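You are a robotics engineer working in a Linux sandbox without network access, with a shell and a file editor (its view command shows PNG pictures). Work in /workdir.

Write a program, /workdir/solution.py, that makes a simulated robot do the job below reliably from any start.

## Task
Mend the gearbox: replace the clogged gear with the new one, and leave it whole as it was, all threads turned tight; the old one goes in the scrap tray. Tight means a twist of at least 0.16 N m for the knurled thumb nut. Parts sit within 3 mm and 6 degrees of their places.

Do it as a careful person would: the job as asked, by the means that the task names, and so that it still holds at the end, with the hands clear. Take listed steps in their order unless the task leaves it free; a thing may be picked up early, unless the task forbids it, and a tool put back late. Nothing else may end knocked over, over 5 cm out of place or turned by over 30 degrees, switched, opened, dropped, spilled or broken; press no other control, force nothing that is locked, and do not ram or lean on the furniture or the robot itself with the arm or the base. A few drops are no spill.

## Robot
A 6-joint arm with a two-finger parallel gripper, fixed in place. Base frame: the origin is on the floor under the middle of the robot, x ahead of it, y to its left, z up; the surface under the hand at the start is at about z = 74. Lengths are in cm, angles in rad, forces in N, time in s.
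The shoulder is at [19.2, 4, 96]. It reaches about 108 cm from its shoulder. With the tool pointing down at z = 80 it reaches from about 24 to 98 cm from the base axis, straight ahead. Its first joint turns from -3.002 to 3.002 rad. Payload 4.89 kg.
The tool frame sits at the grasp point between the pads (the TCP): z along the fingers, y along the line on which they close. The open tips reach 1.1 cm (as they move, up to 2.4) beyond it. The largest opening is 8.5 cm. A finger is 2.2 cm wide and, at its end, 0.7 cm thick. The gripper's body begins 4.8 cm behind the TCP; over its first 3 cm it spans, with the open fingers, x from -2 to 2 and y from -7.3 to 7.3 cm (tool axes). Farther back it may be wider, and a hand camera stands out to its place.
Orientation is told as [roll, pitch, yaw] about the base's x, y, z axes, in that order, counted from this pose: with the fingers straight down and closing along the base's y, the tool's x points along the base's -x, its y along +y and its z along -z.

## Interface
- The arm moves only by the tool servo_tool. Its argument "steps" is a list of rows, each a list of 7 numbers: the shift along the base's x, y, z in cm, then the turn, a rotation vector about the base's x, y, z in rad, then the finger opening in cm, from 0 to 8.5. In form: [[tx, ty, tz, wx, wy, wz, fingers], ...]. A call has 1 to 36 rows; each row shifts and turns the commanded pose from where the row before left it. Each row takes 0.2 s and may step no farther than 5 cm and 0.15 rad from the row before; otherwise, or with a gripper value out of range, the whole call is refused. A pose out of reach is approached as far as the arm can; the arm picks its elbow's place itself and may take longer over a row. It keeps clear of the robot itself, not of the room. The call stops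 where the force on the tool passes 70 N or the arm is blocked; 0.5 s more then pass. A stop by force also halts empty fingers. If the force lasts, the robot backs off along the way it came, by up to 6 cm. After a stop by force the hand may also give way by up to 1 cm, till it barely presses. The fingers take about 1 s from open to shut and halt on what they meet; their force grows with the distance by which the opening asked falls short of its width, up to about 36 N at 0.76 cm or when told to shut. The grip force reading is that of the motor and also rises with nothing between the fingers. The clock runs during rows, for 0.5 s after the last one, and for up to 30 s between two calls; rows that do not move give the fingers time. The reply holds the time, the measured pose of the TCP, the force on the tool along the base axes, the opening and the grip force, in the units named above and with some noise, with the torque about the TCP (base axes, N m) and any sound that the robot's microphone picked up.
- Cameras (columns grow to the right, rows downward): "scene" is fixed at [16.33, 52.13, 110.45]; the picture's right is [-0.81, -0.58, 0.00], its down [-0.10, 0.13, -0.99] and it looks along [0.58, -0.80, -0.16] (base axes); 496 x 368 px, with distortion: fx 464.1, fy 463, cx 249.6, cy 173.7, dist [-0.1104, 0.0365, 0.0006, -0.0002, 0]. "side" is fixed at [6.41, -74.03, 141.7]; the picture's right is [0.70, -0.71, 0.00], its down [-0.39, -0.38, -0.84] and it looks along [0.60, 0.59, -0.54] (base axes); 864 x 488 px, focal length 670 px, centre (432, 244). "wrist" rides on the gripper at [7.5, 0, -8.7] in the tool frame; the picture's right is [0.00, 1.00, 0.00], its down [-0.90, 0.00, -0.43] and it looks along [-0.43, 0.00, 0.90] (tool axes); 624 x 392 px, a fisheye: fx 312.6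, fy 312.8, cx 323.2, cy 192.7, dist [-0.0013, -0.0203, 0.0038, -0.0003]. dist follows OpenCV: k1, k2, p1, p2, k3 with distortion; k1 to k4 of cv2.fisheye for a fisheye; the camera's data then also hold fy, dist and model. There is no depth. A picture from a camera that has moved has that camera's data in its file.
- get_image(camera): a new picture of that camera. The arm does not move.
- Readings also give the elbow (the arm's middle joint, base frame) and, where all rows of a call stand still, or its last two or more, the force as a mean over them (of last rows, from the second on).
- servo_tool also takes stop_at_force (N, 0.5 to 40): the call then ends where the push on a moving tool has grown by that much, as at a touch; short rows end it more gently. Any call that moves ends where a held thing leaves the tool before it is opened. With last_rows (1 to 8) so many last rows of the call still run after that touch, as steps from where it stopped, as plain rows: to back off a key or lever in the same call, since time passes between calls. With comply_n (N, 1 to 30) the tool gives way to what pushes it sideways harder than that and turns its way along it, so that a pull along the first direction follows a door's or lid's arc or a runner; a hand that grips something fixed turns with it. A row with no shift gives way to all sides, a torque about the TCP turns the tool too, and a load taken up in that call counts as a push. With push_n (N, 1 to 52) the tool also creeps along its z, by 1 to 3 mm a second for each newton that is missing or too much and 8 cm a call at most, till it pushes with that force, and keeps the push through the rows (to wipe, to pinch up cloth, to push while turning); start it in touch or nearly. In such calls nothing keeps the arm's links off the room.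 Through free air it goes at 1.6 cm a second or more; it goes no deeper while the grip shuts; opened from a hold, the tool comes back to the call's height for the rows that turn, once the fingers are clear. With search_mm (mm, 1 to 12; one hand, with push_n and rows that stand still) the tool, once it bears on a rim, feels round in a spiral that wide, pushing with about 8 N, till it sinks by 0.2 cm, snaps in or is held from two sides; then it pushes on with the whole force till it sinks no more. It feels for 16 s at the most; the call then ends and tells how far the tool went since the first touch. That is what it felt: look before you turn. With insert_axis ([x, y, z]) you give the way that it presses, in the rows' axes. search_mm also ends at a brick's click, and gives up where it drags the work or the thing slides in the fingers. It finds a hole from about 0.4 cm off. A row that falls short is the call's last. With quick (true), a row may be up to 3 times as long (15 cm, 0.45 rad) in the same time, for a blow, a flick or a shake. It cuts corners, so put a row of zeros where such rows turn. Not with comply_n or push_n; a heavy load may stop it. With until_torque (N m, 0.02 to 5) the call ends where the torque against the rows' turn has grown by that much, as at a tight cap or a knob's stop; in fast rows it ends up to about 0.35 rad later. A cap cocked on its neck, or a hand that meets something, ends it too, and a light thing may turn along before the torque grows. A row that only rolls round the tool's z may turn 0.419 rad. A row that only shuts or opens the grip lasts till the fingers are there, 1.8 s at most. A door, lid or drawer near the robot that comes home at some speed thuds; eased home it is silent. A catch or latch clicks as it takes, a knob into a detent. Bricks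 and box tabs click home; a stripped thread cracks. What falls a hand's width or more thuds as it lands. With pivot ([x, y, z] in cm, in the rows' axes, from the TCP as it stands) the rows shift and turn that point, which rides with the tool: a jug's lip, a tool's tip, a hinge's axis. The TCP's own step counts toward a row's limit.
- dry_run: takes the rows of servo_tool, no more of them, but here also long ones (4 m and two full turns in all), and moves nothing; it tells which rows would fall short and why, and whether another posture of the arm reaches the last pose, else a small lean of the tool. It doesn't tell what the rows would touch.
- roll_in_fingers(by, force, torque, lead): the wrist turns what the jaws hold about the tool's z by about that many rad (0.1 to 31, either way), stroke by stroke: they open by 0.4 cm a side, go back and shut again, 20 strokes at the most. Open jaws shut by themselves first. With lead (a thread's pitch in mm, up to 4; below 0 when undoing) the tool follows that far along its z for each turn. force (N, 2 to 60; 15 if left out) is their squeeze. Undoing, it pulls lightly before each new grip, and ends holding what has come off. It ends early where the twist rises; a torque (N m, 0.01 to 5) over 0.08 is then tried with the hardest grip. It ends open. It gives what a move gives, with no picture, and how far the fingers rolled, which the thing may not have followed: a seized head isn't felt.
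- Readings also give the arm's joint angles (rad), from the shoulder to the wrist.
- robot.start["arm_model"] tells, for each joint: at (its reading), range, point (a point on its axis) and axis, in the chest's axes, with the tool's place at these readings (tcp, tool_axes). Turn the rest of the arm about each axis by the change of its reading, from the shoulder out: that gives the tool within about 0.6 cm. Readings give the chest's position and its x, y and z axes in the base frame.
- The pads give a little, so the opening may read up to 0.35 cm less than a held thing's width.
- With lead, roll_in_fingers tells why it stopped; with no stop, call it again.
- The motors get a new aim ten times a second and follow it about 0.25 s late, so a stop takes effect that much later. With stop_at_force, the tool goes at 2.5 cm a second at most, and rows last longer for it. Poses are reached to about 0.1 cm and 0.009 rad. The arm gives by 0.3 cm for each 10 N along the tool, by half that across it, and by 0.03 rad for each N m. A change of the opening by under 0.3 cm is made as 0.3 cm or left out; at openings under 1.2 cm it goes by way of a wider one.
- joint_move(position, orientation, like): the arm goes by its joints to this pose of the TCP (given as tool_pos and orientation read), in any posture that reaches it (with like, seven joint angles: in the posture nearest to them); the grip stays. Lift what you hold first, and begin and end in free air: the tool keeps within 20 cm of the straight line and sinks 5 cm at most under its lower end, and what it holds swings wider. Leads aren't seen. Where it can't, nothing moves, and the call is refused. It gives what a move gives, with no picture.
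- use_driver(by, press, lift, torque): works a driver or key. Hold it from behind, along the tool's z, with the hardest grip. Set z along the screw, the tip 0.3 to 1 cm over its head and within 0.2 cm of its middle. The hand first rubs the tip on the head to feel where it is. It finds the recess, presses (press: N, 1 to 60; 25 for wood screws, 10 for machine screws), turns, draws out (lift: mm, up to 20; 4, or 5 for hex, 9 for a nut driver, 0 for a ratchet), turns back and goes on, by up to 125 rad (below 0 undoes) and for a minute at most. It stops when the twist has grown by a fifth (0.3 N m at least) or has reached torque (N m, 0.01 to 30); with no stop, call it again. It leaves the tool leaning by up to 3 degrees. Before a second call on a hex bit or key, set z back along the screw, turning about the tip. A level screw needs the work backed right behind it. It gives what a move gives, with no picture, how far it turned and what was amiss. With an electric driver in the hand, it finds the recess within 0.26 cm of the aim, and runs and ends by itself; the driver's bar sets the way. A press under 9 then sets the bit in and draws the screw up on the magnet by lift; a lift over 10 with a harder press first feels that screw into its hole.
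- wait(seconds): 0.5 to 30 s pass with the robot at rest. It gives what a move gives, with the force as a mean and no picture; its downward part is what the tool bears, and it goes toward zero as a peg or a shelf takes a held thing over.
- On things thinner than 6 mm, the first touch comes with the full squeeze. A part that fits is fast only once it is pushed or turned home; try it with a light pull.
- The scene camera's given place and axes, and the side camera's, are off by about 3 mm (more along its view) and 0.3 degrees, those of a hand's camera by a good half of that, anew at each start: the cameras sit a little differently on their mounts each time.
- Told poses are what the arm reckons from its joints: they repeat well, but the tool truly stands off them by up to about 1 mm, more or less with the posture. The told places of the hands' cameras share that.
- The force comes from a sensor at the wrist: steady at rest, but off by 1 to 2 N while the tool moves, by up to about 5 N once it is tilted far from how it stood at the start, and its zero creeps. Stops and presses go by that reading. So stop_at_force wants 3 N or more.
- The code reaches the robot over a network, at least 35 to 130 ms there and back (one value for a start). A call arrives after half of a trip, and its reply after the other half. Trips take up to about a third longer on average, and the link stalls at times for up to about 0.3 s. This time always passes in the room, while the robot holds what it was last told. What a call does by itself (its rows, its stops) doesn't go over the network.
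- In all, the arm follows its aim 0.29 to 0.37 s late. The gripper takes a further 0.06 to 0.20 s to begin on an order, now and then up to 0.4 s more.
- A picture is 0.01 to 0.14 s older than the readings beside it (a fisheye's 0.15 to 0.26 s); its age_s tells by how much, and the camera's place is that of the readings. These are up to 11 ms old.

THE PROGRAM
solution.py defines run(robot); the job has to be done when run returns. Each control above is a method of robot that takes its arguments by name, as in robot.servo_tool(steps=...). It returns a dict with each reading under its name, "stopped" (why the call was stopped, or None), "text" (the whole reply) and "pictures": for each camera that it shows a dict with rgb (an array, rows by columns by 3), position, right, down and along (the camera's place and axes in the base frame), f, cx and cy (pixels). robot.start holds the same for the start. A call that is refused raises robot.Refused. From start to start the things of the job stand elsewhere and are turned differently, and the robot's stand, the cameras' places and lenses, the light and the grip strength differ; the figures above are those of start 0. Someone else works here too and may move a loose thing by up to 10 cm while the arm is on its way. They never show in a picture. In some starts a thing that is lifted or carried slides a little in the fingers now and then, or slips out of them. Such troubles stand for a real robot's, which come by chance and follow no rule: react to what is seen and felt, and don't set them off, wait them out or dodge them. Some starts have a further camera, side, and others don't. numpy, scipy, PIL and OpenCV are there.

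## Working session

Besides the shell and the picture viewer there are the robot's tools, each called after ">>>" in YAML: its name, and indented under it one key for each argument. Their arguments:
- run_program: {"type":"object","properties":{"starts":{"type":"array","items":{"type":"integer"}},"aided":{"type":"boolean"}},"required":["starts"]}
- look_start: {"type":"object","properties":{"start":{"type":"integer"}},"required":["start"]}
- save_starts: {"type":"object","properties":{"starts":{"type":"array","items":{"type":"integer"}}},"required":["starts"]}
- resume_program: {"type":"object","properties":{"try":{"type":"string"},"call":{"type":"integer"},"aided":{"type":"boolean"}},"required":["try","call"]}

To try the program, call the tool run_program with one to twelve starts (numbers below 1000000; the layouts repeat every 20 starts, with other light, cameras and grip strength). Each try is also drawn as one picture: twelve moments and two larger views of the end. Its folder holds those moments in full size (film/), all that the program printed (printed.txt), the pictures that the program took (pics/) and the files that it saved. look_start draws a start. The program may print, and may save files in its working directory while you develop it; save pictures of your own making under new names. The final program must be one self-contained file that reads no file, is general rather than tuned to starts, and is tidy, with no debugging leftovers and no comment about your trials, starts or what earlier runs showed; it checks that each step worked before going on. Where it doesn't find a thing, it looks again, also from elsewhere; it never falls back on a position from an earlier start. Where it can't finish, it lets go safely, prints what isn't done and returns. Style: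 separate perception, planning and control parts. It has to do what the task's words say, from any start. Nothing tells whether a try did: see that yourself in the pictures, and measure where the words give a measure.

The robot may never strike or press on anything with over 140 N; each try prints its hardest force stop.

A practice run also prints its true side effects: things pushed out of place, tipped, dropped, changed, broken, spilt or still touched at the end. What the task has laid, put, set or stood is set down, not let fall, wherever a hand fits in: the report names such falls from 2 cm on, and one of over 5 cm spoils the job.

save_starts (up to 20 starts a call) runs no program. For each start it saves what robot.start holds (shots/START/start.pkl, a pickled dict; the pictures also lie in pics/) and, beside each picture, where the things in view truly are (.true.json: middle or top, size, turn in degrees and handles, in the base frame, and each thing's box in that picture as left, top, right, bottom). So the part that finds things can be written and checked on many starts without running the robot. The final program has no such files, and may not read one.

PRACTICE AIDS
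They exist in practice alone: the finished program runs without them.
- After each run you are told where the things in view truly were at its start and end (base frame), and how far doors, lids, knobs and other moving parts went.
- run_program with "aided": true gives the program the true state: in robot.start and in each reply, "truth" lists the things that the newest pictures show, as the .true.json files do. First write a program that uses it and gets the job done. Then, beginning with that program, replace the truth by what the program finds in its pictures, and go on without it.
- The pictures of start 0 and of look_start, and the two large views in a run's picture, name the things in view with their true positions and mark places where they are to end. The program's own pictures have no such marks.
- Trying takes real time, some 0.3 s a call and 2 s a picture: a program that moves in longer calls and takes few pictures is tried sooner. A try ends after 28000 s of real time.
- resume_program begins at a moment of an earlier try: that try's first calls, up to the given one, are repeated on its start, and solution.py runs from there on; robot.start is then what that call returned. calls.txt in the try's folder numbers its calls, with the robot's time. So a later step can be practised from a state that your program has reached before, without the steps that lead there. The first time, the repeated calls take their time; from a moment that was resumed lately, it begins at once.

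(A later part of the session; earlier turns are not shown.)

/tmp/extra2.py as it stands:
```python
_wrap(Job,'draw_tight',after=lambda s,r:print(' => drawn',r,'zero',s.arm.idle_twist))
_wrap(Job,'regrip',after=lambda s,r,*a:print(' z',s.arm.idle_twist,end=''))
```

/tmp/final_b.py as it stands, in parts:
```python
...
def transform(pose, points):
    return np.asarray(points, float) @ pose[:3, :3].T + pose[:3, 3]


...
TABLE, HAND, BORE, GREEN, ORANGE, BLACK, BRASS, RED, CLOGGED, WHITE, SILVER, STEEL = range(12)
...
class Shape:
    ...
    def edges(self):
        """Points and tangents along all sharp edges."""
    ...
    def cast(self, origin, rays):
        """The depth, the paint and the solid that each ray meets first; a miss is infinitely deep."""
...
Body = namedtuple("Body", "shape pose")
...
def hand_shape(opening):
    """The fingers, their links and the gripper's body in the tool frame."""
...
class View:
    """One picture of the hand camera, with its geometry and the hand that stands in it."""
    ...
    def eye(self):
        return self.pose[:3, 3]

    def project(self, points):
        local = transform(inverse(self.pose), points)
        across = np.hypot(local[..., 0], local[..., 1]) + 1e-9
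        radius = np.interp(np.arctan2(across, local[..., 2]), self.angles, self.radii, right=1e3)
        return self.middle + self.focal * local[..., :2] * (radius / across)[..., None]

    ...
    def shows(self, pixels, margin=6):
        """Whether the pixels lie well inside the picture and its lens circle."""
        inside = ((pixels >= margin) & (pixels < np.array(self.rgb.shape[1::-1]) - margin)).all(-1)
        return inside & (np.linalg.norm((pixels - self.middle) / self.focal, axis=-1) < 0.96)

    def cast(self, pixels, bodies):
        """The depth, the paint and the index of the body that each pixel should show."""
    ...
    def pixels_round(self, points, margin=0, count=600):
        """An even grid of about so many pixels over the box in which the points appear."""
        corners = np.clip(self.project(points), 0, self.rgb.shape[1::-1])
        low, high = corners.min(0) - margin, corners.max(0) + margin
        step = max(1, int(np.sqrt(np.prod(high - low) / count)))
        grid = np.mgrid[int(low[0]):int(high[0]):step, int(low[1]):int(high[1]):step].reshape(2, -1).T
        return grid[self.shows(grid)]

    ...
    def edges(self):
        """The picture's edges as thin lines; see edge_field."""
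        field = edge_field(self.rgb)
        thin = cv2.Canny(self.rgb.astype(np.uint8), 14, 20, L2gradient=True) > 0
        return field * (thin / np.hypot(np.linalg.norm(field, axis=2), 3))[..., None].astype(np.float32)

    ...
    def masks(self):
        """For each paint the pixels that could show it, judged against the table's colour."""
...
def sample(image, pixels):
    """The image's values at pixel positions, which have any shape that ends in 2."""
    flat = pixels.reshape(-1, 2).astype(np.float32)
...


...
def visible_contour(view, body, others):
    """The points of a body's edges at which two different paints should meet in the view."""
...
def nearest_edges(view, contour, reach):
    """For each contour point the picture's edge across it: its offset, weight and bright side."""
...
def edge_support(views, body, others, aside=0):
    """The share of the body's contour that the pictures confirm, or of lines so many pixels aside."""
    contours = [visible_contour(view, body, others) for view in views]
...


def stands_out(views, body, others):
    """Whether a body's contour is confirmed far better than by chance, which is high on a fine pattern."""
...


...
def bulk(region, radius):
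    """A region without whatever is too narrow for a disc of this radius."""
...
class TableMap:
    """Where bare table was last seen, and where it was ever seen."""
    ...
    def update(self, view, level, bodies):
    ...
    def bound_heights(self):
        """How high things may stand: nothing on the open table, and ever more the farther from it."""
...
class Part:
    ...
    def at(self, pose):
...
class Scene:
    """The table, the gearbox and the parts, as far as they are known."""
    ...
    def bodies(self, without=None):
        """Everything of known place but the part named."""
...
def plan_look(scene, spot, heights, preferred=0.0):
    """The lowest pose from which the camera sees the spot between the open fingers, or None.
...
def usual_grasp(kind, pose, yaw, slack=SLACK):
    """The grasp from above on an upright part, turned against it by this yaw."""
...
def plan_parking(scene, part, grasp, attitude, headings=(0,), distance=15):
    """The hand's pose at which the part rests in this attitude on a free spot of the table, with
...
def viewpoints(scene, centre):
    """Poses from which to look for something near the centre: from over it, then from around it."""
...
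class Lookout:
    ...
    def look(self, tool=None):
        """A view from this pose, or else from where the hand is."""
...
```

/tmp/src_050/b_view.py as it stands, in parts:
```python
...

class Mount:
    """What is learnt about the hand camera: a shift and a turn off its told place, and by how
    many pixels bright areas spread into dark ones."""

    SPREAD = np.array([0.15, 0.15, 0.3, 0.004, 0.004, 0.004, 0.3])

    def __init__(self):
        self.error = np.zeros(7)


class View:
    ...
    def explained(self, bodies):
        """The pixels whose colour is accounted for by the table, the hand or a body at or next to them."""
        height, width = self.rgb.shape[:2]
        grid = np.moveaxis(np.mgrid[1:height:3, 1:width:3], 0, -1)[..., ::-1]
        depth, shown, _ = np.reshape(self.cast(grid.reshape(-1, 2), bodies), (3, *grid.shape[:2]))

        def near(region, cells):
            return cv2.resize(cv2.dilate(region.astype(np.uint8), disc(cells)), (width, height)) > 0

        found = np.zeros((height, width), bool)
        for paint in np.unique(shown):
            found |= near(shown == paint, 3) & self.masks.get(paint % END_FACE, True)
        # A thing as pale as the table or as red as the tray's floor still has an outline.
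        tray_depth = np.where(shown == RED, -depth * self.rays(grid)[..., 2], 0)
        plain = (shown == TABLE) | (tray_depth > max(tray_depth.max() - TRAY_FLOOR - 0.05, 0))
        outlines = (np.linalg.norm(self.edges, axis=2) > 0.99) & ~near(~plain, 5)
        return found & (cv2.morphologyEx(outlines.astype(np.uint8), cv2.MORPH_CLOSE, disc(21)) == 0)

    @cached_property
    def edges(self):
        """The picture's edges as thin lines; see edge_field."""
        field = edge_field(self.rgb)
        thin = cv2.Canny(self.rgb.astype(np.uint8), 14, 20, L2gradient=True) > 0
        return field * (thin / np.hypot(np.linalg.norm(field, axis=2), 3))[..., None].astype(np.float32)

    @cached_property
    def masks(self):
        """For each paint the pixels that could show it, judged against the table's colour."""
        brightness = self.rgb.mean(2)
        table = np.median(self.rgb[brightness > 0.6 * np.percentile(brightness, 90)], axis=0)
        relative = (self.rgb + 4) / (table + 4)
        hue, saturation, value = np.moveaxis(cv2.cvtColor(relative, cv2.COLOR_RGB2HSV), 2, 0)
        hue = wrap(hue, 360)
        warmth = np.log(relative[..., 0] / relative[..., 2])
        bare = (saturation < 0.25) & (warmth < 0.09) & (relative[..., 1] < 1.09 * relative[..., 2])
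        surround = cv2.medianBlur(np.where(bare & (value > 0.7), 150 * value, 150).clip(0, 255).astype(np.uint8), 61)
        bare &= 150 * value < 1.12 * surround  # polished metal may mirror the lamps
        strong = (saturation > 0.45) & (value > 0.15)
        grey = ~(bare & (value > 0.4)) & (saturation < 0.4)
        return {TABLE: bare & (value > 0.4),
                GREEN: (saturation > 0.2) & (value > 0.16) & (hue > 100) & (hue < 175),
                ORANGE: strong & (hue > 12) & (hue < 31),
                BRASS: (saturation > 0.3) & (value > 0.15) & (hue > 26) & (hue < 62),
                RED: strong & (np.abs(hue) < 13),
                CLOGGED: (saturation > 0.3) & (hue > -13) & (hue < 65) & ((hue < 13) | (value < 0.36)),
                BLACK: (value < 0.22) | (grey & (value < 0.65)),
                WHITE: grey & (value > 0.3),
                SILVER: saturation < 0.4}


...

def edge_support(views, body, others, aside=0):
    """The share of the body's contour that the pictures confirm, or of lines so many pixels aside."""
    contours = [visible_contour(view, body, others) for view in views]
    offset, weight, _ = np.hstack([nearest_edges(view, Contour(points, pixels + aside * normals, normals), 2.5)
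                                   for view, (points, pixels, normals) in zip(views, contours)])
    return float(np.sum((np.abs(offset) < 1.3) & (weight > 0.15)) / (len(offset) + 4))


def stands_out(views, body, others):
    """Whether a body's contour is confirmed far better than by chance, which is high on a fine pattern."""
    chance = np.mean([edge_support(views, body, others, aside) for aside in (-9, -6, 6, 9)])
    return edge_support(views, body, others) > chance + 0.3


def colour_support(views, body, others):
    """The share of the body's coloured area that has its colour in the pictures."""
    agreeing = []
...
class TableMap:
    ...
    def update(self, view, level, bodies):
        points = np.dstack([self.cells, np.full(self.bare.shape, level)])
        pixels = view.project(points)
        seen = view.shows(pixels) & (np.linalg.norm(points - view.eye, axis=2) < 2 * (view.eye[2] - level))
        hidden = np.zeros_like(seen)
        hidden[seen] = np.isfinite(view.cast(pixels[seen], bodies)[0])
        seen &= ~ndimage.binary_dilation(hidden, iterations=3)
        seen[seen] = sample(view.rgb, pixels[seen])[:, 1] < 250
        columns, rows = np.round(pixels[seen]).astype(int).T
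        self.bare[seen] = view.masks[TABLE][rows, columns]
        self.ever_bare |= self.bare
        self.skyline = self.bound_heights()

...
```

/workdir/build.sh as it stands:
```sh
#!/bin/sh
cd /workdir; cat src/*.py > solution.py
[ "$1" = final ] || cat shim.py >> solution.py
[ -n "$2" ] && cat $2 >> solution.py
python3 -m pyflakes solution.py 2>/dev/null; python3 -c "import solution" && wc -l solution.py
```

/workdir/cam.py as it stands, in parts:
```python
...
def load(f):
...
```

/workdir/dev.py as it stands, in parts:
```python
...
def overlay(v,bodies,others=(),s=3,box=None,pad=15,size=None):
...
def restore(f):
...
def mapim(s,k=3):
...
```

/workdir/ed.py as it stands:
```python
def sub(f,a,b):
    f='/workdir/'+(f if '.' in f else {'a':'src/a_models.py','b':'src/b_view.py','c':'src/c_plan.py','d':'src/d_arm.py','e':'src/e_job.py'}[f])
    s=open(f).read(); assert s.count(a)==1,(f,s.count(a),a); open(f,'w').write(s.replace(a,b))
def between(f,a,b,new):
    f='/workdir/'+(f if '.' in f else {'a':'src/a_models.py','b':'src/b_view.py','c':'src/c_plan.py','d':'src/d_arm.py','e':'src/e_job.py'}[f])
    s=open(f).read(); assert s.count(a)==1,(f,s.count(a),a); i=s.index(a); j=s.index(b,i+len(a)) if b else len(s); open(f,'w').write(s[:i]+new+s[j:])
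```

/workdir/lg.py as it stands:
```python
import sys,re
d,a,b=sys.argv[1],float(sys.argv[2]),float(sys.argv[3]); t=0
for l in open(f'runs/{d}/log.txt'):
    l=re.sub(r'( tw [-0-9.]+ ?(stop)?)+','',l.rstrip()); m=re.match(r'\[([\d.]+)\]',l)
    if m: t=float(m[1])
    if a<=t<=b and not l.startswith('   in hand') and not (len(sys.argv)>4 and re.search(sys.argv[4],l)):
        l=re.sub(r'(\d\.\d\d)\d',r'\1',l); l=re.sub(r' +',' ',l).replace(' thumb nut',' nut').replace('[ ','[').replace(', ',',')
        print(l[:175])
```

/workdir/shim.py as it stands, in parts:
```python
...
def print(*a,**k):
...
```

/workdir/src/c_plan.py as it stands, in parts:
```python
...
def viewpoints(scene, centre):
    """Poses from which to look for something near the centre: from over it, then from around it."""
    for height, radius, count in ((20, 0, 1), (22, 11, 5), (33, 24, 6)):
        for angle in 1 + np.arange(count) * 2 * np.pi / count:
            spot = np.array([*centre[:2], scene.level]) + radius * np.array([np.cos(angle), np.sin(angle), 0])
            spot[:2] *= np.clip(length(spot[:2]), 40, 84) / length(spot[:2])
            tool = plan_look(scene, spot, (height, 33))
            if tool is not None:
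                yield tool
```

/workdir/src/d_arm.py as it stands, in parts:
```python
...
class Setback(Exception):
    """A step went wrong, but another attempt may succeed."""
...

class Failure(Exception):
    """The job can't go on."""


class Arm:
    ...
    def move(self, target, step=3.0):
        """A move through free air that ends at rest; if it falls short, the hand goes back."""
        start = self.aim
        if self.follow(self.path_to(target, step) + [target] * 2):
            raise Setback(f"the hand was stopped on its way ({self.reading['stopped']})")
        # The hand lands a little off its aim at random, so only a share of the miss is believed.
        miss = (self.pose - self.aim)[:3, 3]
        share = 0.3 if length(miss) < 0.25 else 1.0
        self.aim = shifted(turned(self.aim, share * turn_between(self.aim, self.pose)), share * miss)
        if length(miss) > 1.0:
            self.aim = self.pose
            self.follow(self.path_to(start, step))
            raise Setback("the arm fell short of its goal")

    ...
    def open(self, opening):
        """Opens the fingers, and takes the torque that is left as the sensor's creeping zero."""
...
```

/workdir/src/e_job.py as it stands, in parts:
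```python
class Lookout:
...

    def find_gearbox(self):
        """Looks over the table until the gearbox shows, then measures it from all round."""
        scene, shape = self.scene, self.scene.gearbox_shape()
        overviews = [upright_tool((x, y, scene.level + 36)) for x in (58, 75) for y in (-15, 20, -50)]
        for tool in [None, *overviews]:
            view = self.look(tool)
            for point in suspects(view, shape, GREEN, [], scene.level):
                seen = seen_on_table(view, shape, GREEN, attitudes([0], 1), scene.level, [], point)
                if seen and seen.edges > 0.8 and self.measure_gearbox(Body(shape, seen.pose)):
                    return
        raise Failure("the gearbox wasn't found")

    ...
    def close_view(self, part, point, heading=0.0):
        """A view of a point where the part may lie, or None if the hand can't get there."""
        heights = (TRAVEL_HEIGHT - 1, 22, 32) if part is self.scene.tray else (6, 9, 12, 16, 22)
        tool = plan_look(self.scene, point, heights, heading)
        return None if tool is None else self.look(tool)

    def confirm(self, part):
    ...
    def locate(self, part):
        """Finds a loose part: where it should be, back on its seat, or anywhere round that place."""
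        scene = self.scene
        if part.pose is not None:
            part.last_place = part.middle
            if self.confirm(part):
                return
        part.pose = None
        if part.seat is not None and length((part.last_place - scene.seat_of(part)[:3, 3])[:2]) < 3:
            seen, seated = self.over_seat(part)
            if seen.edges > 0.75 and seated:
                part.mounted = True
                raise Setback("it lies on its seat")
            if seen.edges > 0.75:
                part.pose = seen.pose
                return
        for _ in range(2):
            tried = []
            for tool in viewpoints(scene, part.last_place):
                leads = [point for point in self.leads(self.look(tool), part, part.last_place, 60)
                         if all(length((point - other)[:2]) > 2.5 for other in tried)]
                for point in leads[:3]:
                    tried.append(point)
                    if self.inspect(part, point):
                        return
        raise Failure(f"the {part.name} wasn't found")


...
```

```bash
cd /workdir && cp -r src /tmp/src_058 && cat > /tmp/e3.py <<'EOF'
from ed import *
sub('b','''        seen[seen] = sample(view.rgb, pixels[seen])[:, 1] < 250
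        columns, rows = np.round(pixels[seen]).astype(int).T
        self.bare[seen] = view.masks[TABLE][rows, columns]
        self.ever_bare |= self.bare
''','''        columns, rows = np.round(np.where(seen[..., None], pixels, 0)).astype(int).transpose(2, 0, 1)
        bare, glare = view.masks[TABLE][rows, columns], view.rgb[rows, columns, 1] > GLARE
        if np.sum(glare & seen) > 0.5 * np.sum(seen):
            # Paper in glare looks like the table, but for its print: only wide blank areas count.
            marked = ndimage.maximum_filter(view.edges.any(2), 5)[rows, columns] | ~bare
            glare &= ~bulk(~(marked & seen), 6 / self.CELL)
        self.bare = np.where(seen & ~glare, bare, self.bare)
        self.ever_bare |= self.bare
''')
sub('b','''class Mount:
''','''GLARE = 250  # a picture tells no colours where it is brighter than this


class Mount:
''')
EOF
python3 /tmp/e3.py; ls -d runs/*_start{502,77,121,50,0} | tr '\n' ' '; cat > /tmp/m2.py <<'EOF'
import sys
from dev import *
outs=[]
for run in sys.argv[1:]:
    m=TableMap(); row=[]
    fs=sorted(glob.glob(f'runs/{run}/p0*.pkl'))[:5]
    for f in fs:
        p,st=pickle.load(open(f,'rb')); mt=Mount(); mt.error=st['mount']
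        v=View(p,mt,Body(hand_shape(8.5),st['tool'])); s=Scene(); s.frame=st['frame']
        m.update(v,st['level'],s.bodies())
    s.map=m
    im=mapim(s,1); sk=np.ascontiguousarray((m.skyline*9).astype(np.uint8)[::-1,::-1])
    im[...,0]=np.maximum(im[...,0],sk)
    outs.append(cv2.resize(im,None,fx=1.5,fy=1.5,interpolation=cv2.INTER_NEAREST))
    nut=s.stack[-1]; t=plan_parking(s,nut,usual_grasp(nut.kind,np.eye(4),0),np.eye(4)); print(run,m.bare.sum()/4,None if t is None else t[:3,3])
cv2.imwrite('/tmp/m.png',np.hstack(outs))
EOF
python3 /tmp/m2.py 058_start502 $(basename $(ls -d runs/*_start77 | tail -1)) $(basename $(ls -d runs/*_start121 | tail -1))
```

```text
runs/003_start0 runs/004_start0 runs/005_start0 runs/006_start0 runs/007_start0 runs/008_start0 runs/009_start0 runs/010_start0 runs/011_start0 runs/012_start0 runs/013_start0 runs/014_start0 runs/015_start0 runs/016_start0 runs/017_start0 runs/018_start0 runs/019_start0 runs/024_start0 runs/028_start50 runs/036_start77 runs/041_start121 runs/050_start0 runs/058_start502 058_start502 6636.25 [ 48.   -11.    77.75]
036_start77 5472.25 [ 61.   -24.    77.75]
041_start121 3561.75 [45.   -2.5  77.75]
```

View /tmp/m.png

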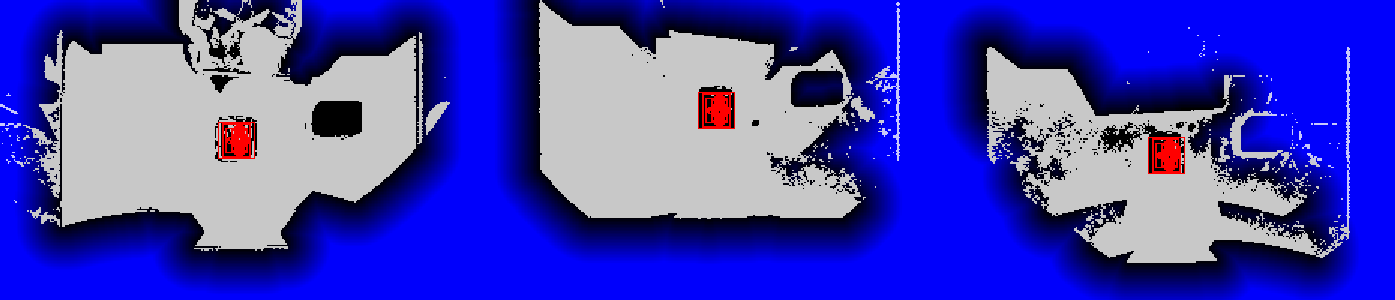

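```bash
cd /workdir && cat > /tmp/e4.py <<'EOF'
from ed import *
between('b','''        bare, glare = view.masks''','''        self.ever_bare |= self.bare''','''        bare, doubtful = view.masks[TABLE][rows, columns], view.rgb[rows, columns, 1] > GLARE
        if np.sum(doubtful & seen) > 0.3 * np.sum(seen):
            # In so much glare paper looks like the table, but for its print: only wide blank areas count.
            marked = ndimage.maximum_filter(view.outlines, 5)[rows, columns] | ~bare
            doubtful = bare & ~bulk(~(marked & seen), 6 / self.CELL)
        self.bare = np.where(seen & ~doubtful, bare, self.bare)
''')
sub('b','''        outlines = (np.linalg.norm(self.edges, axis=2) > 0.99) & ~near(~plain, 5)
''','''        outlines = self.outlines & ~near(~plain, 5)
''')
sub('b','''    @cached_property
    def masks(self):''','''    @cached_property
    def outlines(self):
        """The pixels of the strongest edges."""
        return np.linalg.norm(self.edges, axis=2) > 0.99

    @cached_property
    def masks(self):''')
EOF
python3 /tmp/e4.py; sed -n '/def update(self, view/,/bound_heights()/p' src/b_view.py; python3 /tmp/m2.py 058_start502 036_start77 041_start121
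```

```text
    def update(self, view, level, bodies):
        points = np.dstack([self.cells, np.full(self.bare.shape, level)])
        pixels = view.project(points)
        seen = view.shows(pixels) & (np.linalg.norm(points - view.eye, axis=2) < 2 * (view.eye[2] - level))
        hidden = np.zeros_like(seen)
        hidden[seen] = np.isfinite(view.cast(pixels[seen], bodies)[0])
        seen &= ~ndimage.binary_dilation(hidden, iterations=3)
        columns, rows = np.round(np.where(seen[..., None], pixels, 0)).astype(int).transpose(2, 0, 1)
        bare, doubtful = view.masks[TABLE][rows, columns], view.rgb[rows, columns, 1] > GLARE
        if np.sum(doubtful & seen) > 0.3 * np.sum(seen):
            # In so much glare paper looks like the table, but for its print: only wide blank areas count.
            marked = ndimage.maximum_filter(view.outlines, 5)[rows, columns] | ~bare
            doubtful = bare & ~bulk(~(marked & seen), 6 / self.CELL)
        self.bare = np.where(seen & ~doubtful, bare, self.bare)
        self.ever_bare |= self.bare
        self.skyline = self.bound_heights()
058_start502 6721.5 [ 48.   -11.    77.75]
036_start77 6359.5 [ 61.   -24.    77.75]
041_start121 5583.25 [ 43.   -10.    77.75]
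```

View /tmp/m.png

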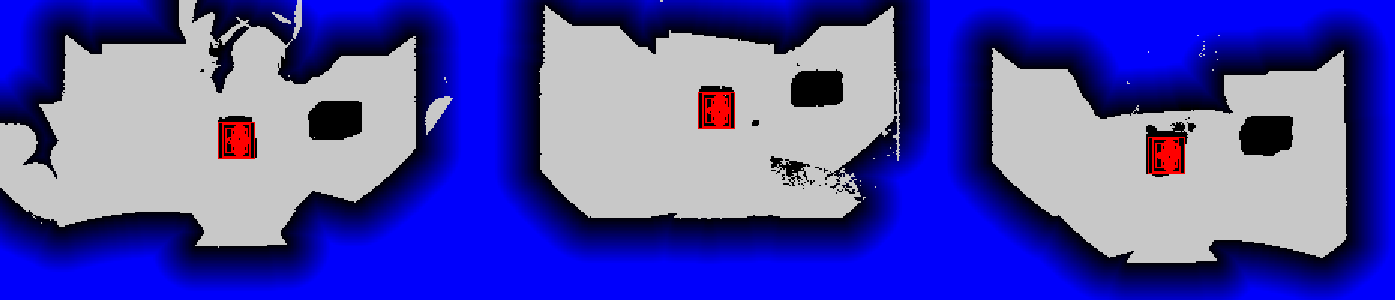

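```bash
cd /workdir && cat > /tmp/m3.py <<'EOF'
import sys
from dev import *
def update(self, view, level, bodies, thr, R, border):
    points = np.dstack([self.cells, np.full(self.bare.shape, level)])
    pixels = view.project(points)
    seen = view.shows(pixels) & (np.linalg.norm(points - view.eye, axis=2) < 2 * (view.eye[2] - level))
    inview=seen.copy()
    hidden = np.zeros_like(seen)
    hidden[seen] = np.isfinite(view.cast(pixels[seen], bodies)[0])
    seen &= ~ndimage.binary_dilation(hidden, iterations=3)
    columns, rows = np.round(np.where(seen[..., None], pixels, 0)).astype(int).transpose(2, 0, 1)
    bare, doubtful = view.masks[TABLE][rows, columns], view.rgb[rows, columns, 1] > GLARE
    if np.sum(doubtful & seen) > 0.3 * np.sum(seen):
        marked = ndimage.maximum_filter(np.linalg.norm(view.edges,axis=2)>thr, 5)[rows, columns] | ~bare
        doubtful = bare & ~bulk([~(marked & seen),inview&~(marked & seen),seen&~marked][border], R / self.CELL)
    self.bare = np.where(seen & ~doubtful, bare, self.bare)
    self.ever_bare |= self.bare
    self.skyline = self.bound_heights()
rows_=[]
for run in ('058_start502','041_start121'):
    V=[]
    for f in sorted(glob.glob(f'runs/{run}/p0*.pkl'))[:5]:
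        p,st=pickle.load(open(f,'rb')); mt=Mount(); mt.error=st['mount']
        s=Scene(); s.frame=st['frame']; V.append((View(p,mt,Body(hand_shape(8.5),st['tool'])),st['level'],s.bodies()))
    outs=[]
    for cfg in ((.9,6,0),(.99,6,1),(.9,6,1),(.99,5,2)):
        m=TableMap()
        for v in V: update(m,*v,*cfg)
        s.map=m; im=mapim(s,1); im[...,0]=np.maximum(im[...,0],(m.skyline*9).astype(np.uint8)[::-1,::-1]); outs.append(im)
    rows_.append(np.hstack(outs))
cv2.imwrite('/tmp/m.png',np.vstack(rows_))
EOF
python3 /tmp/m3.py
```

```text
(no output)
```

View /tmp/m.png

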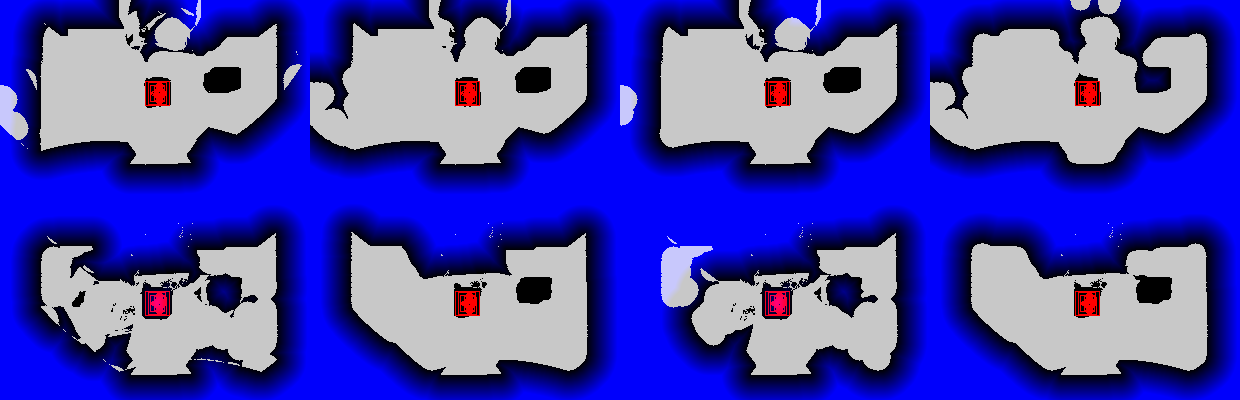

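```bash
cd /workdir && sed -i 's/for cfg in ((.9,6,0),(.99,6,1),(.9,6,1),(.99,5,2))/for cfg in ((.95,6,0),(.965,6,0),(.98,6,0),(.965,7.5,0))/' /tmp/m3.py && python3 /tmp/m3.py
```

```text
(no output)
```

View /tmp/m.png

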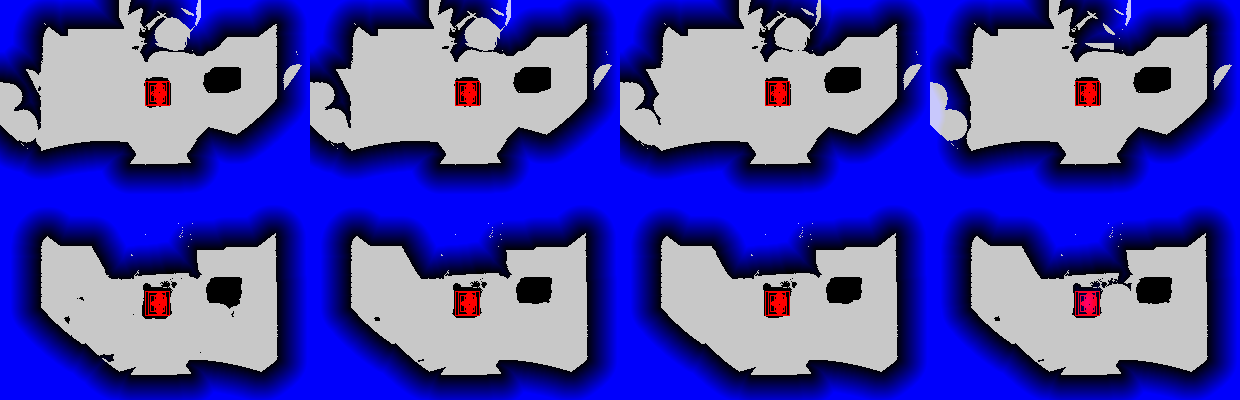

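```bash
cd /workdir && cat > /tmp/e5.py <<'EOF'
from ed import *
sub('b','''        outlines = self.outlines & ~near(~plain, 5)
''','''        outlines = (np.linalg.norm(self.edges, axis=2) > 0.99) & ~near(~plain, 5)
''')
sub('b','''    @cached_property
    def outlines(self):
        """The pixels of the strongest edges."""
        return np.linalg.norm(self.edges, axis=2) > 0.99

''','')
sub('b','''            marked = ndimage.maximum_filter(view.outlines, 5)[rows, columns] | ~bare
''','''            marked = (ndimage.maximum_filter(np.linalg.norm(view.edges, axis=2), 5)[rows, columns] > 0.965) | ~bare
''')
EOF
python3 /tmp/e5.py; python3 /tmp/m2.py 058_start502 041_start121; ./build.sh dev /tmp/extra2.py; for r in runs/058_start*; do echo $r; grep -E "drawn" $r/log.txt | sed -E 's/.*stop//' | cut -c1-130; done; grep -o " z [-0-9.]*" runs/058_start433/log.txt | tr -d '\n' | cut -c1-260
```

```text
058_start502 6620.25 [ 48.   -11.    77.75]
041_start121 5530.25 [ 43.   -10.    77.75]
2065 solution.py
runs/058_start305
 tw 0.16  tw 0.21000000000000002  => drawn False zero 0.02
 tw 0.2  tw 0.21  tw 0.22  tw 0.30000000000000004  => drawn True zero 0.03
 tw 0.12  tw 0.19  tw 0.21  tw 0.29000000000000004  => drawn True zero 0.04
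runs/058_start319
 tw 0.21  tw 0.25  tw 0.27  => drawn True zero 0.03
 tw 0.11  tw 0.21000000000000002  tw 0.25  tw 0.29  => drawn True zero 0.02
runs/058_start429
 tw 0.14  tw 0.23  tw 0.26  tw 0.27999999999999997  => drawn True zero 0.02
 tw 0.16  tw 0.25  tw 0.31000000000000005  => drawn True zero 0.03
runs/058_start433
 tw 0.1  tw 0.16  tw 0.19999999999999998  tw 0.24000000000000002  tw 0.24000000000000002  tw 0.16999999999999998  tw 0.26  => draw
 tw 0.09  tw 0.16  tw 0.22  tw 0.15  tw 0.27  tw 0.29000000000000004  => drawn True zero 0.04
runs/058_start500
 tw 0.16  tw 0.15  tw 0.19999999999999998  tw 0.26  tw 0.26  => drawn True zero 0.01
 tw 0.14  tw 0.21  tw 0.27  tw 0.32  => drawn True zero 0.0
runs/058_start501
 tw 0.13999999999999999  tw 0.16999999999999998  tw 0.19  tw 0.27  tw 0.33  => drawn True zero 0.01
 tw 0.17  tw 0.25  tw 0.25  => drawn True zero -0.01
runs/058_start502
runs/058_start503
 tw 0.24  tw 0.29000000000000004  => drawn True zero -0.02
 tw 0.1  tw 0.15  tw 0.1  tw 0.22  tw 0.25  tw 0.25  => drawn True zero 0.0
 z 0.03 z 0.02 z 0.02 z 0.01 z 0.01 z 0.0 z 0.0 z 0.03 z 0.03 z 0.0 z 0.02 z -0.02 z 0.01 z 0.01 z 0.01 z 0.04 z 0.03 z 0.02 z 0.04 z 0.04 z 0.04 z 0.03 z 0.03 z 0.04 z 0.02 z 0.04
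```

>>> run_program:
  starts: [502,77,723,663,683,745]
  aided: true

```text
start 502: the program ran to its end; ended at 1909 s after 789 calls; force stops 0; side effects: none; picture: runs/067_start502/film.png
truly, at the start (base frame, cm): new gear middle [79.8, -3.4, 74.7], turned 88.0 degrees; filament guide middle [63.0, -10.7, 80.7], turned -90.0 degrees; large reduction gear middle [63.0, -10.0, 82.4], turned -90.0 degrees; gear cover middle [63.0, -10.0, 82.6], turned -90.0 degrees; bracket fan middle [63.0, -10.0, 84.4], turned -90.0 degrees; knurled thumb nut middle [58.8, -10.0, 85.2], turned -90.0 degrees; knurled thumb nut middle [67.2, -10.0, 85.2], turned -90.0 degrees; clogged gear middle [63.0, -10.0, 80.5], turned -90.0 degrees; scrap tray top [69.0, -40.0, 74.4], turned -90.0 degrees
truly, at the end (base frame, cm): new gear middle [79.8, -3.4, 74.7], turned 88.0 degrees; filament guide middle [63.0, -10.7, 80.7], turned -90.0 degrees; large reduction gear middle [48.0, -1.5, 74.9], turned -90.0 degrees; gear cover middle [50.5, 18.5, 75.1], turned -90.0 degrees; bracket fan middle [60.1, 8.5, 74.7], turned -91.0 degrees; knurled thumb nut middle [48.1, -11.0, 75.2], turned -102.0 degrees; knurled thumb nut middle [55.5, -23.0, 75.2], turned -108.0 degrees; clogged gear middle [63.0, -10.0, 80.5], turned -90.0 degrees; scrap tray top [69.0, -40.0, 74.4], turned -90.0 degrees
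[1252.5] take off the large gear: the arm fell short of its goal
[1314.6] take off the large gear: the arm fell short of its goal
[1425.7] take off the large gear: the arm fell short of its goal
[1576.0] take off the large gear: the arm fell short of its goal
[1644.2] take off the large gear: the arm fell short of its goal
[1746.7] take off the large gear: the arm fell short of its goal
[1831.3] take off the large gear: the arm fell short of its goal
[1905.9] take off the large gear: the arm fell short of its goal
[1909.1] Stopped: no success in 8 attempts. Not done: take off the large gear, take off the filament guide, scrap the clogged gear, fit the new gear, fit the filament guide, fit the large gear, fit the gear cover, fit the fan bracket, fit the first thumb nut, fit the second thumb nut, see that the clogged gear is in the tray.

start 77: the program ran to its end; ended at 784 s after 398 calls; force stops 0; side effects: none; picture: runs/067_start77/film.png
truly, at the start (base frame, cm): new gear middle [68.6, -26.6, 74.7], turned 35.0 degrees; filament guide middle [73.0, -15.7, 80.7], turned -90.0 degrees; large reduction gear middle [73.0, -15.0, 82.4], turned -90.0 degrees; gear cover middle [73.0, -15.0, 82.6], turned -90.0 degrees; bracket fan middle [73.0, -15.0, 84.4], turned -90.0 degrees; knurled thumb nut middle [68.8, -15.0, 85.2], turned -90.0 degrees; knurled thumb nut middle [77.2, -15.0, 85.2], turned -90.0 degrees; clogged gear middle [73.0, -15.0, 80.5], turned -90.0 degrees; scrap tray top [79.0, -45.0, 74.4], turned -90.0 degrees
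truly, at the end (base frame, cm): new gear middle [73.0, -15.0, 80.5], turned 97.0 degrees; filament guide middle [73.0, -15.7, 80.7], turned -90.0 degrees; large reduction gear middle [73.0, -15.0, 82.4], turned -90.0 degrees; gear cover middle [73.1, -15.0, 82.6], turned -90.0 degrees; bracket fan middle [73.0, -15.0, 84.4], turned -90.0 degrees; knurled thumb nut middle [68.8, -14.9, 85.2], turned -59.0 degrees; knurled thumb nut middle [77.2, -14.9, 85.2], turned 1.0 degrees; clogged gear middle [79.0, -45.0, 75.1], turned -150.0 degrees; scrap tray top [79.0, -45.0, 74.4], turned -90.0 degrees; scrap tray middle [79.0, -45.0, 75.5], turned -90.0 degrees; leaflet middle [105.9, -20.6, 87.3], turned -98.0 degrees
[784.0] The gearbox is mended.

start 723: the program ran to its end; ended at 845 s after 404 calls; force stops 0; side effects: none; picture: runs/067_start723/film.png
truly, at the start (base frame, cm): new gear middle [62.0, -40.8, 74.7], turned -75.0 degrees; filament guide middle [53.0, -20.7, 80.7], turned -90.0 degrees; large reduction gear middle [53.0, -20.0, 82.4], turned -90.0 degrees; gear cover middle [53.0, -20.0, 82.6], turned -90.0 degrees; bracket fan middle [53.0, -20.0, 84.4], turned -90.0 degrees; knurled thumb nut middle [48.8, -20.0, 85.2], turned -90.0 degrees; knurled thumb nut middle [57.2, -20.0, 85.2], turned -90.0 degrees; clogged gear middle [53.0, -20.0, 80.5], turned -90.0 degrees; scrap tray top [59.0, -50.0, 74.4], turned -90.0 degrees; leaflet middle [79.1, -11.9, 87.3], turned -98.0 degrees
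truly, at the end (base frame, cm): new gear middle [53.0, -19.9, 80.5], turned 66.0 degrees; filament guide middle [53.0, -20.7, 80.7], turned -90.0 degrees; large reduction gear middle [53.0, -19.9, 82.4], turned -90.0 degrees; gear cover middle [53.0, -19.9, 82.6], turned -90.0 degrees; bracket fan middle [53.0, -19.9, 84.4], turned -90.0 degrees; knurled thumb nut middle [48.8, -19.9, 85.2], turned -7.0 degrees; knurled thumb nut middle [57.2, -19.9, 85.2], turned 2.0 degrees; clogged gear middle [59.0, -49.9, 75.1], turned -150.0 degrees; scrap tray top [59.0, -50.0, 74.4], turned -90.0 degrees; scrap tray middle [59.0, -50.0, 75.5], turned -90.0 degrees
[844.9] The gearbox is mended.

start 663: the program ran to its end; ended at 958 s after 446 calls; force stops 0; side effects: none; picture: runs/067_start663/film.png
truly, at the start (base frame, cm): new gear middle [62.0, -40.8, 74.7], turned -75.0 degrees; filament guide middle [53.0, -20.7, 80.7], turned -90.0 degrees; large reduction gear middle [53.0, -20.0, 82.4], turned -90.0 degrees; gear cover middle [53.0, -20.0, 82.6], turned -90.0 degrees; bracket fan middle [53.0, -20.0, 84.4], turned -90.0 degrees; knurled thumb nut middle [48.8, -20.0, 85.2], turned -90.0 degrees; knurled thumb nut middle [57.2, -20.0, 85.2], turned -90.0 degrees; scrap tray top [59.0, -50.0, 74.4], turned -90.0 degrees; leaflet middle [79.1, -11.9, 87.3], turned -98.0 degrees
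truly, at the end (base frame, cm): new gear middle [53.0, -20.0, 80.5], turned -22.0 degrees; filament guide middle [53.0, -20.7, 80.7], turned -90.0 degrees; large reduction gear middle [53.0, -19.9, 82.4], turned -88.0 degrees; gear cover middle [53.0, -20.0, 82.6], turned -90.0 degrees; bracket fan middle [53.0, -20.0, 84.4], turned -90.0 degrees; knurled thumb nut middle [48.8, -19.9, 85.2], turned 1.0 degrees; knurled thumb nut middle [57.2, -19.9, 85.2], turned -97.0 degrees; clogged gear middle [59.0, -49.9, 75.1], turned -150.0 degrees; scrap tray top [59.0, -50.0, 74.4], turned -90.0 degrees; scrap tray middle [59.0, -50.0, 75.5], turned -90.0 degrees
[467.2] fit the new gear: it slipped out of the fingers
[957.5] The gearbox is mended.

start 683: the program ran to its end; ended at 834 s after 407 calls; force stops 0; side effects: none; picture: runs/067_start683/film.png
truly, at the start (base frame, cm): new gear middle [62.0, -40.8, 74.7], turned -75.0 degrees; filament guide middle [53.0, -20.7, 80.7], turned -90.0 degrees; large reduction gear middle [53.0, -20.0, 82.4], turned -90.0 degrees; gear cover middle [53.0, -20.0, 82.6], turned -90.0 degrees; bracket fan middle [53.0, -20.0, 84.4], turned -90.0 degrees; knurled thumb nut middle [48.8, -20.0, 85.2], turned -90.0 degrees; knurled thumb nut middle [57.2, -20.0, 85.2], turned -90.0 degrees; clogged gear middle [53.0, -20.0, 80.5], turned -90.0 degrees; scrap tray top [59.0, -50.0, 74.4], turned -90.0 degrees
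truly, at the end (base frame, cm): new gear middle [53.0, -20.0, 80.5], turned 76.0 degrees; filament guide middle [53.0, -20.7, 80.7], turned -91.0 degrees; large reduction gear middle [53.0, -20.0, 82.4], turned -90.0 degrees; gear cover middle [53.0, -20.0, 82.6], turned -90.0 degrees; bracket fan middle [53.0, -20.0, 84.4], turned -90.0 degrees; knurled thumb nut middle [48.8, -20.0, 85.2], turned -1.0 degrees; knurled thumb nut middle [57.2, -20.0, 85.2], turned -4.0 degrees; clogged gear middle [59.7, -47.0, 75.1], turned -150.0 degrees; scrap tray top [59.0, -50.0, 74.4], turned -90.0 degrees; scrap tray middle [59.0, -50.0, 75.5], turned -90.0 degrees; leaflet middle [79.1, -12.0, 87.3], turned -98.0 degrees
[833.8] The gearbox is mended.

start 745: the program ran to its end; ended at 802 s after 402 calls; force stops 0; side effects: none; picture: runs/067_start745/film.png
truly, at the start (base frame, cm): new gear middle [61.5, -27.2, 74.7], turned 172.0 degrees; filament guide middle [63.0, -15.7, 80.7], turned -90.0 degrees; large reduction gear middle [63.0, -15.0, 82.4], turned -90.0 degrees; gear cover middle [63.0, -15.0, 82.6], turned -90.0 degrees; bracket fan middle [63.0, -15.0, 84.4], turned -90.0 degrees; knurled thumb nut middle [58.8, -15.0, 85.2], turned -90.0 degrees; knurled thumb nut middle [67.2, -15.0, 85.2], turned -90.0 degrees; scrap tray top [69.0, -45.0, 74.4], turned -90.0 degrees; scrap tray middle [69.0, -45.0, 75.5], turned -90.0 degrees
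truly, at the end (base frame, cm): new gear middle [63.0, -15.0, 80.5], turned -126.0 degrees; filament guide middle [63.0, -15.7, 80.7], turned -90.0 degrees; large reduction gear middle [63.0, -15.0, 82.4], turned -90.0 degrees; gear cover middle [63.0, -14.9, 82.6], turned -90.0 degrees; bracket fan middle [63.0, -15.0, 84.4], turned -90.0 degrees; knurled thumb nut middle [58.8, -14.9, 85.2], turned -5.0 degrees; knurled thumb nut middle [67.2, -15.0, 85.2], turned 2.0 degrees; clogged gear middle [69.0, -44.9, 75.1], turned -150.0 degrees; scrap tray top [69.0, -45.0, 74.4], turned -90.0 degrees; scrap tray middle [69.0, -45.0, 75.5], turned -90.0 degrees; leaflet middle [87.2, -22.1, 87.3], turned -94.0 degrees
[802.0] The gearbox is mended.
```

```bash
cd /workdir && python3 lg.py 067_start502 0 420 | grep -vE "^ ?z |touch|grip |pull" | cut -c1-150 | head -32; echo ...; grep -nE "fell short" -B2 runs/067_start502/log.txt | cut -c1-130 | head -8; echo 683; grep -E "scrap tray|clogged" runs/067_start683/log.txt | cut -c1-170 | head -12
```

```text
[0.0] == s01 find the things
[29.0] gearbox True [62.96 -9.98 74.15] yaw 0.00 tilt 0.00 [0.06 -0.10 -0.21 -0.00 0. 0. -0.04]
[41.5] felt 74.0 [62.96 -9.98 74. ] yaw 0.00 tilt 0.00 [0.06 -0.17 -0.07 -0.00 0. 0. -0.05]
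 p5 spot scrap tray: [68.96 -40.10 74. ] yaw 0.00 tilt 0.00 e 0.98 c 0.89
 p5 spot new gear: [79.82 -3.42 74. ] yaw 0.00 tilt 0.00 e 0.96 c 0.84
[41.5] == s02 take off the second nut
 p6 confirm: d [0.09 0.03 -0. ] w [0. 0. -0.00] e 0.63 c 1.00
 p6 spot second nut: None
[159.0] located second nut [48.00 -10.99 75.23] yaw -0.00 tilt 0.00 [([48.1,-11.0,75.2],-102.0,0),([67.2,-10.0,85.2],-90.0,0)]
[159.0] == s03 take off the first nut
 p7 confirm: d [0.03 -0.02 0. ] w [-0. 0. -0.00] e 0.71 c 0.99
 p7 spot first nut: [55.52 -23.00 74. ] yaw 0.00 tilt 0.00 e 0.72 c 0.99
[274.7] located first nut [55.48 -22.98 75.23] yaw -0.00 tilt 0.00 [([48.1,-11.0,75.2],-102.0,0),([55.5,-23.0,75.2],-108.0,0)]
[274.7] == s04 take off the fan bracket
 p8 on_seat large gear: d [0. 0. 0.] w [0. 0. 0.] e 0.00 c 0.00 [([63.0,-10.0,82.4],-90.0,0)]
 p8 on_seat gear cover: d [0.01 0.00 0.01] w [-0.00 0.00 -0.00] e 0.91 c 0.95 [([63.0,-9.9,82.6],-90.0,0)]
 p9 confirm: d [0.04 0.01 -0. ] w [0. -0. -0.01] e 0.93 c 0.74
[302.6] located fan bracket [60.04 8.50 74.67] yaw -0.00 tilt 0.00 [([60.1,8.5,74.7],-91.0,0)]
[302.6] == s05 take off the gear cover
 p10 on_seat filament guide: d [-0.06 0.03 0.30] w [-0. 0.00 0. ] e 0.87 c 0.62 [([63.0,-10.7,80.7],-90.0,0)]
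 p10 on_seat large gear: d [0. 0. 0.] w [0. 0. 0.] e 0.00 c 0.00 [([63.0,-10.0,82.4],-90.0,0)]
 p11 confirm: d [0.02 0.03 0. ] w [-0. -0. 0.00] e 0.99 c 0.99
[333.5] located gear cover [50.53 18.42 75.06] yaw -0.00 tilt 0.00 [([50.5,18.5,75.1],-90.0,0)]
[333.5] == s06 take off the large gear
 p12 on_seat clogged gear: d [0. 0. 0.] w [0. 0. 0.] e 0.00 c 0.00 [([63.0,-10.0,80.5],-90.0,0)]
 p12 on_seat filament guide: d [-0.04 -0.01 0.15] w [0.00 0.02 0.00] e 0.95 c 0.88 [([63.0,-10.7,80.7],-90.0,0)]
 p13 confirm: d [0.06 0.02 -0. ] w [-0. -0. 0.00] e 0.84 c 0.00
 p13 spot large gear: None
 p14 leads large gear: [[66.2,49.7,74.9]] [([48.0,-1.5,74.9],-90.0,0)]
 p16 leads large gear: [[59.4,-9.1,83.5]] [([48.0,-1.5,74.9],-90.0,0)]
 p19 anyhow 3 views at [59.14 -8.52 82.40]: None cpu 5
 p20 leads large gear: [[25.7,-18.8,74.9],[25.9,32.5,74.9],[49.1,51.9,74.9],[65.0,51.9,74.9]] [([48.0,-1.5,74.9],-90.0,0)]
...
80-   p105 leads large gear: [[26.4, -2.6, 74.9], [26.0, -9.1, 74.9], [22.8, 28.2, 74.9], [47.7, 53.5, 74.9]] [([48.0, -1.5, 74.9]
81-   p108 anyhow 3 views at [ 24.946 -15.276  74.875]: None cpu 3
82:take off the large gear: the arm fell short of its goal
--
86-   p114 anyhow 3 views at [58.307 -9.533 85.339]: None cpu 5
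87-   p115 leads large gear: [[25.7, -19.2, 74.9], [25.8, 32.8, 74.9], [64.6, 51.8, 74.9]] [([48.0, -1.5, 74.9], -90.0, 0)]
88:take off the large gear: the arm fell short of its goal
--
683
   p5 spot scrap tray: [ 58.846 -49.849  73.98 ] yaw 0.000 tilt 0.001 e 0.96 c 0.98
   p12 on_seat clogged gear: d [0. 0. 0.] w [0. 0. 0.] e 0.00 c 0.00 [([53.0, -20.0, 80.5], -90.0, 0)]
   p14 on_seat clogged gear: d [0.  0.  1.1] w [0. 0. 0.] e 0.33 c 0.17 [([53.0, -20.0, 80.5], -90.0, 0)]
[399.7] == s08 scrap the clogged gear
[422.7] located scrap tray [ 58.972 -49.955  75.455] yaw -0.009 tilt 0.00 [([59.0, -50.0, 74.4], -90.0, None), ([59.0, -50.0, 75.5], -90.0, 0)]
[432.8] located scrap tray [ 58.931 -49.952  75.456] yaw -0.002 tilt 0.00 [([59.0, -50.0, 74.4], -90.0, None), ([59.0, -50.0, 75.5], -90.0, 0)]
   p19 spot clogged gear: [ 59.936 -46.971  73.98 ] yaw -0.000 tilt 0.000 e 0.93 c 0.81
[441.5] located clogged gear [ 59.86  -47.036  74.68 ] yaw -0.000 tilt 0.00 [([59.7, -47.0, 75.1], -150.0, 0)]
[822.5] == s16 see that the clogged gear is in the tray
[826.6] located scrap tray [ 58.979 -49.962  75.456] yaw -0.001 tilt 0.00 [([59.0, -50.0, 74.4], -90.0, None), ([59.0, -50.0, 75.5], -90.0, 0)]
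[830.6] located clogged gear [ 59.869 -47.02   74.68 ] yaw -0.001 tilt 0.00 [([59.7, -47.0, 75.1], -150.0, 0)]
```

```bash
cd /workdir && cat > /tmp/m4.py <<'EOF'
from dev import *
ims=[]
for n,name in ((13,'large gear'),(6,'second thumb nut')):
    s,v,st=restore(f'runs/067_start502/p{n:03d}.pkl'); q=[p for p in s.parts if p.name==name][0]
    b=q.at(q.pose); ims.append(overlay(v,[b],s.bodies(without=q),pad=40,size=400)[:380,:380])
    px=v.pixels_round(transform(b.pose,b.shape.hull)); own=v.cast(px,[b])[2]==0; c=v.rgb[px[own,1],px[own,0]]
    br=v.rgb.mean(2); print(name,np.percentile(c,[5,25,50,75],axis=0).round(0).tolist(),'table',np.median(v.rgb[br>0.6*np.percentile(br,90)],axis=0))
    ims.append(cv2.resize(v.raw[...,::-1],(604,380)))
h=min(i.shape[0] for i in ims); cv2.imwrite('/tmp/m.png',np.hstack([ims[0][:h],ims[1][:h],ims[2][:h]]))
EOF
python3 /tmp/m4.py
```

```text
large gear [[143.0, 155.0, 158.0], [250.0, 250.0, 247.0], [255.0, 255.0, 255.0], [255.0, 255.0, 255.0]] table [254.721 254.831 254.834]
second thumb nut [[157.0, 163.0, 161.0], [187.0, 205.0, 219.0], [254.0, 254.0, 254.0], [255.0, 255.0, 255.0]] table [254.803 254.835 254.857]
```

View /tmp/m.png

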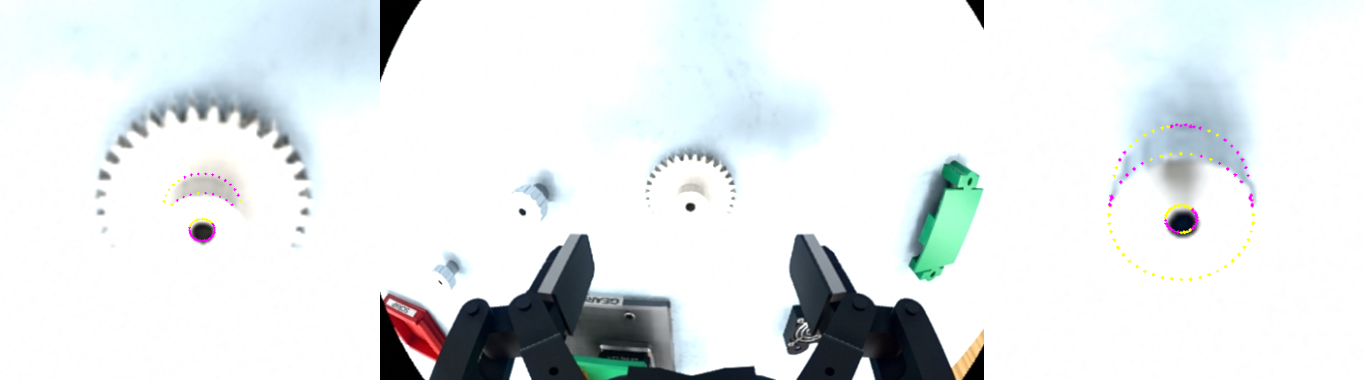

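```bash
cd /workdir && cat > /tmp/e6.py <<'EOF'
from ed import *
sub('b','''                WHITE: grey & (value > 0.3),
''','''                WHITE: (grey & (value > 0.3)) | (self.rgb.min(2) > GLARE),
''')
between('b','''def edge_support(''','''def stands_out(''','''def edge_support(views, body, others, aside=0):
    """The share of the body's contour that the pictures confirm, or of lines so many pixels aside.

    What is lost in glare counts only half against it."""
    confirmed, expected = 0, 4
    for view in views:
        contour = visible_contour(view, body, others)
        contour = contour._replace(pixels=contour.pixels + aside * contour.normals)
        offset, weight, _ = nearest_edges(view, contour, 2.5)
        found = (np.abs(offset) < 1.3) & (weight > 0.15)
        lost = ~found & (sample(view.rgb, contour.pixels).min(1) > GLARE)
        confirmed, expected = confirmed + found.sum(), expected + len(found) - 0.5 * lost.sum()
    return float(confirmed / expected)


''')
sub('d','''class Failure(Exception):''','''class OutOfReach(Setback):
    """The arm couldn't get to its goal and has gone back."""


class Failure(Exception):''')
sub('d','''raise Setback("the arm fell short of its goal")''','''raise OutOfReach("the arm fell short of its goal")''')
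sub('e','''    def find_gearbox(self):''','''    def try_to_look(self, tool):
        """A view from this pose, or None if there is no such pose or the arm can't get there."""
        try:
            return None if tool is None else self.look(tool)
        except OutOfReach:
            return None

    def find_gearbox(self):''')
sub('e','''        tool = plan_look(self.scene, point, heights, heading)
        return None if tool is None else self.look(tool)
''','''        return self.try_to_look(plan_look(self.scene, point, heights, heading))
''')
sub('e','''            for tool in viewpoints(scene, part.last_place):
                leads = [point for point in self.leads(self.look(tool), part, part.last_place, 60)
''','''            for view in filter(None, map(self.try_to_look, viewpoints(scene, part.last_place))):
                leads = [point for point in self.leads(view, part, part.last_place, 60)
''')
sub('c','''            tool = plan_look(scene, spot, (height, 33))
            if tool is not None:
                yield tool
''','''            yield plan_look(scene, spot, (height, 33))
''')
sub('c','''    """Poses from which to look for something near the centre: from over it, then from around it."""''',
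'''    """Poses from which to look for something near the centre: from over it, then from around it.

    Where the hand has no room, the pose is None."""''')
EOF
python3 /tmp/e6.py && python3 resume.py runs/067_start502 s06
```

```text
2083 solution.py
state time 333.5 take off the large gear -> call (155, 333.5, 'servo_tool')
```

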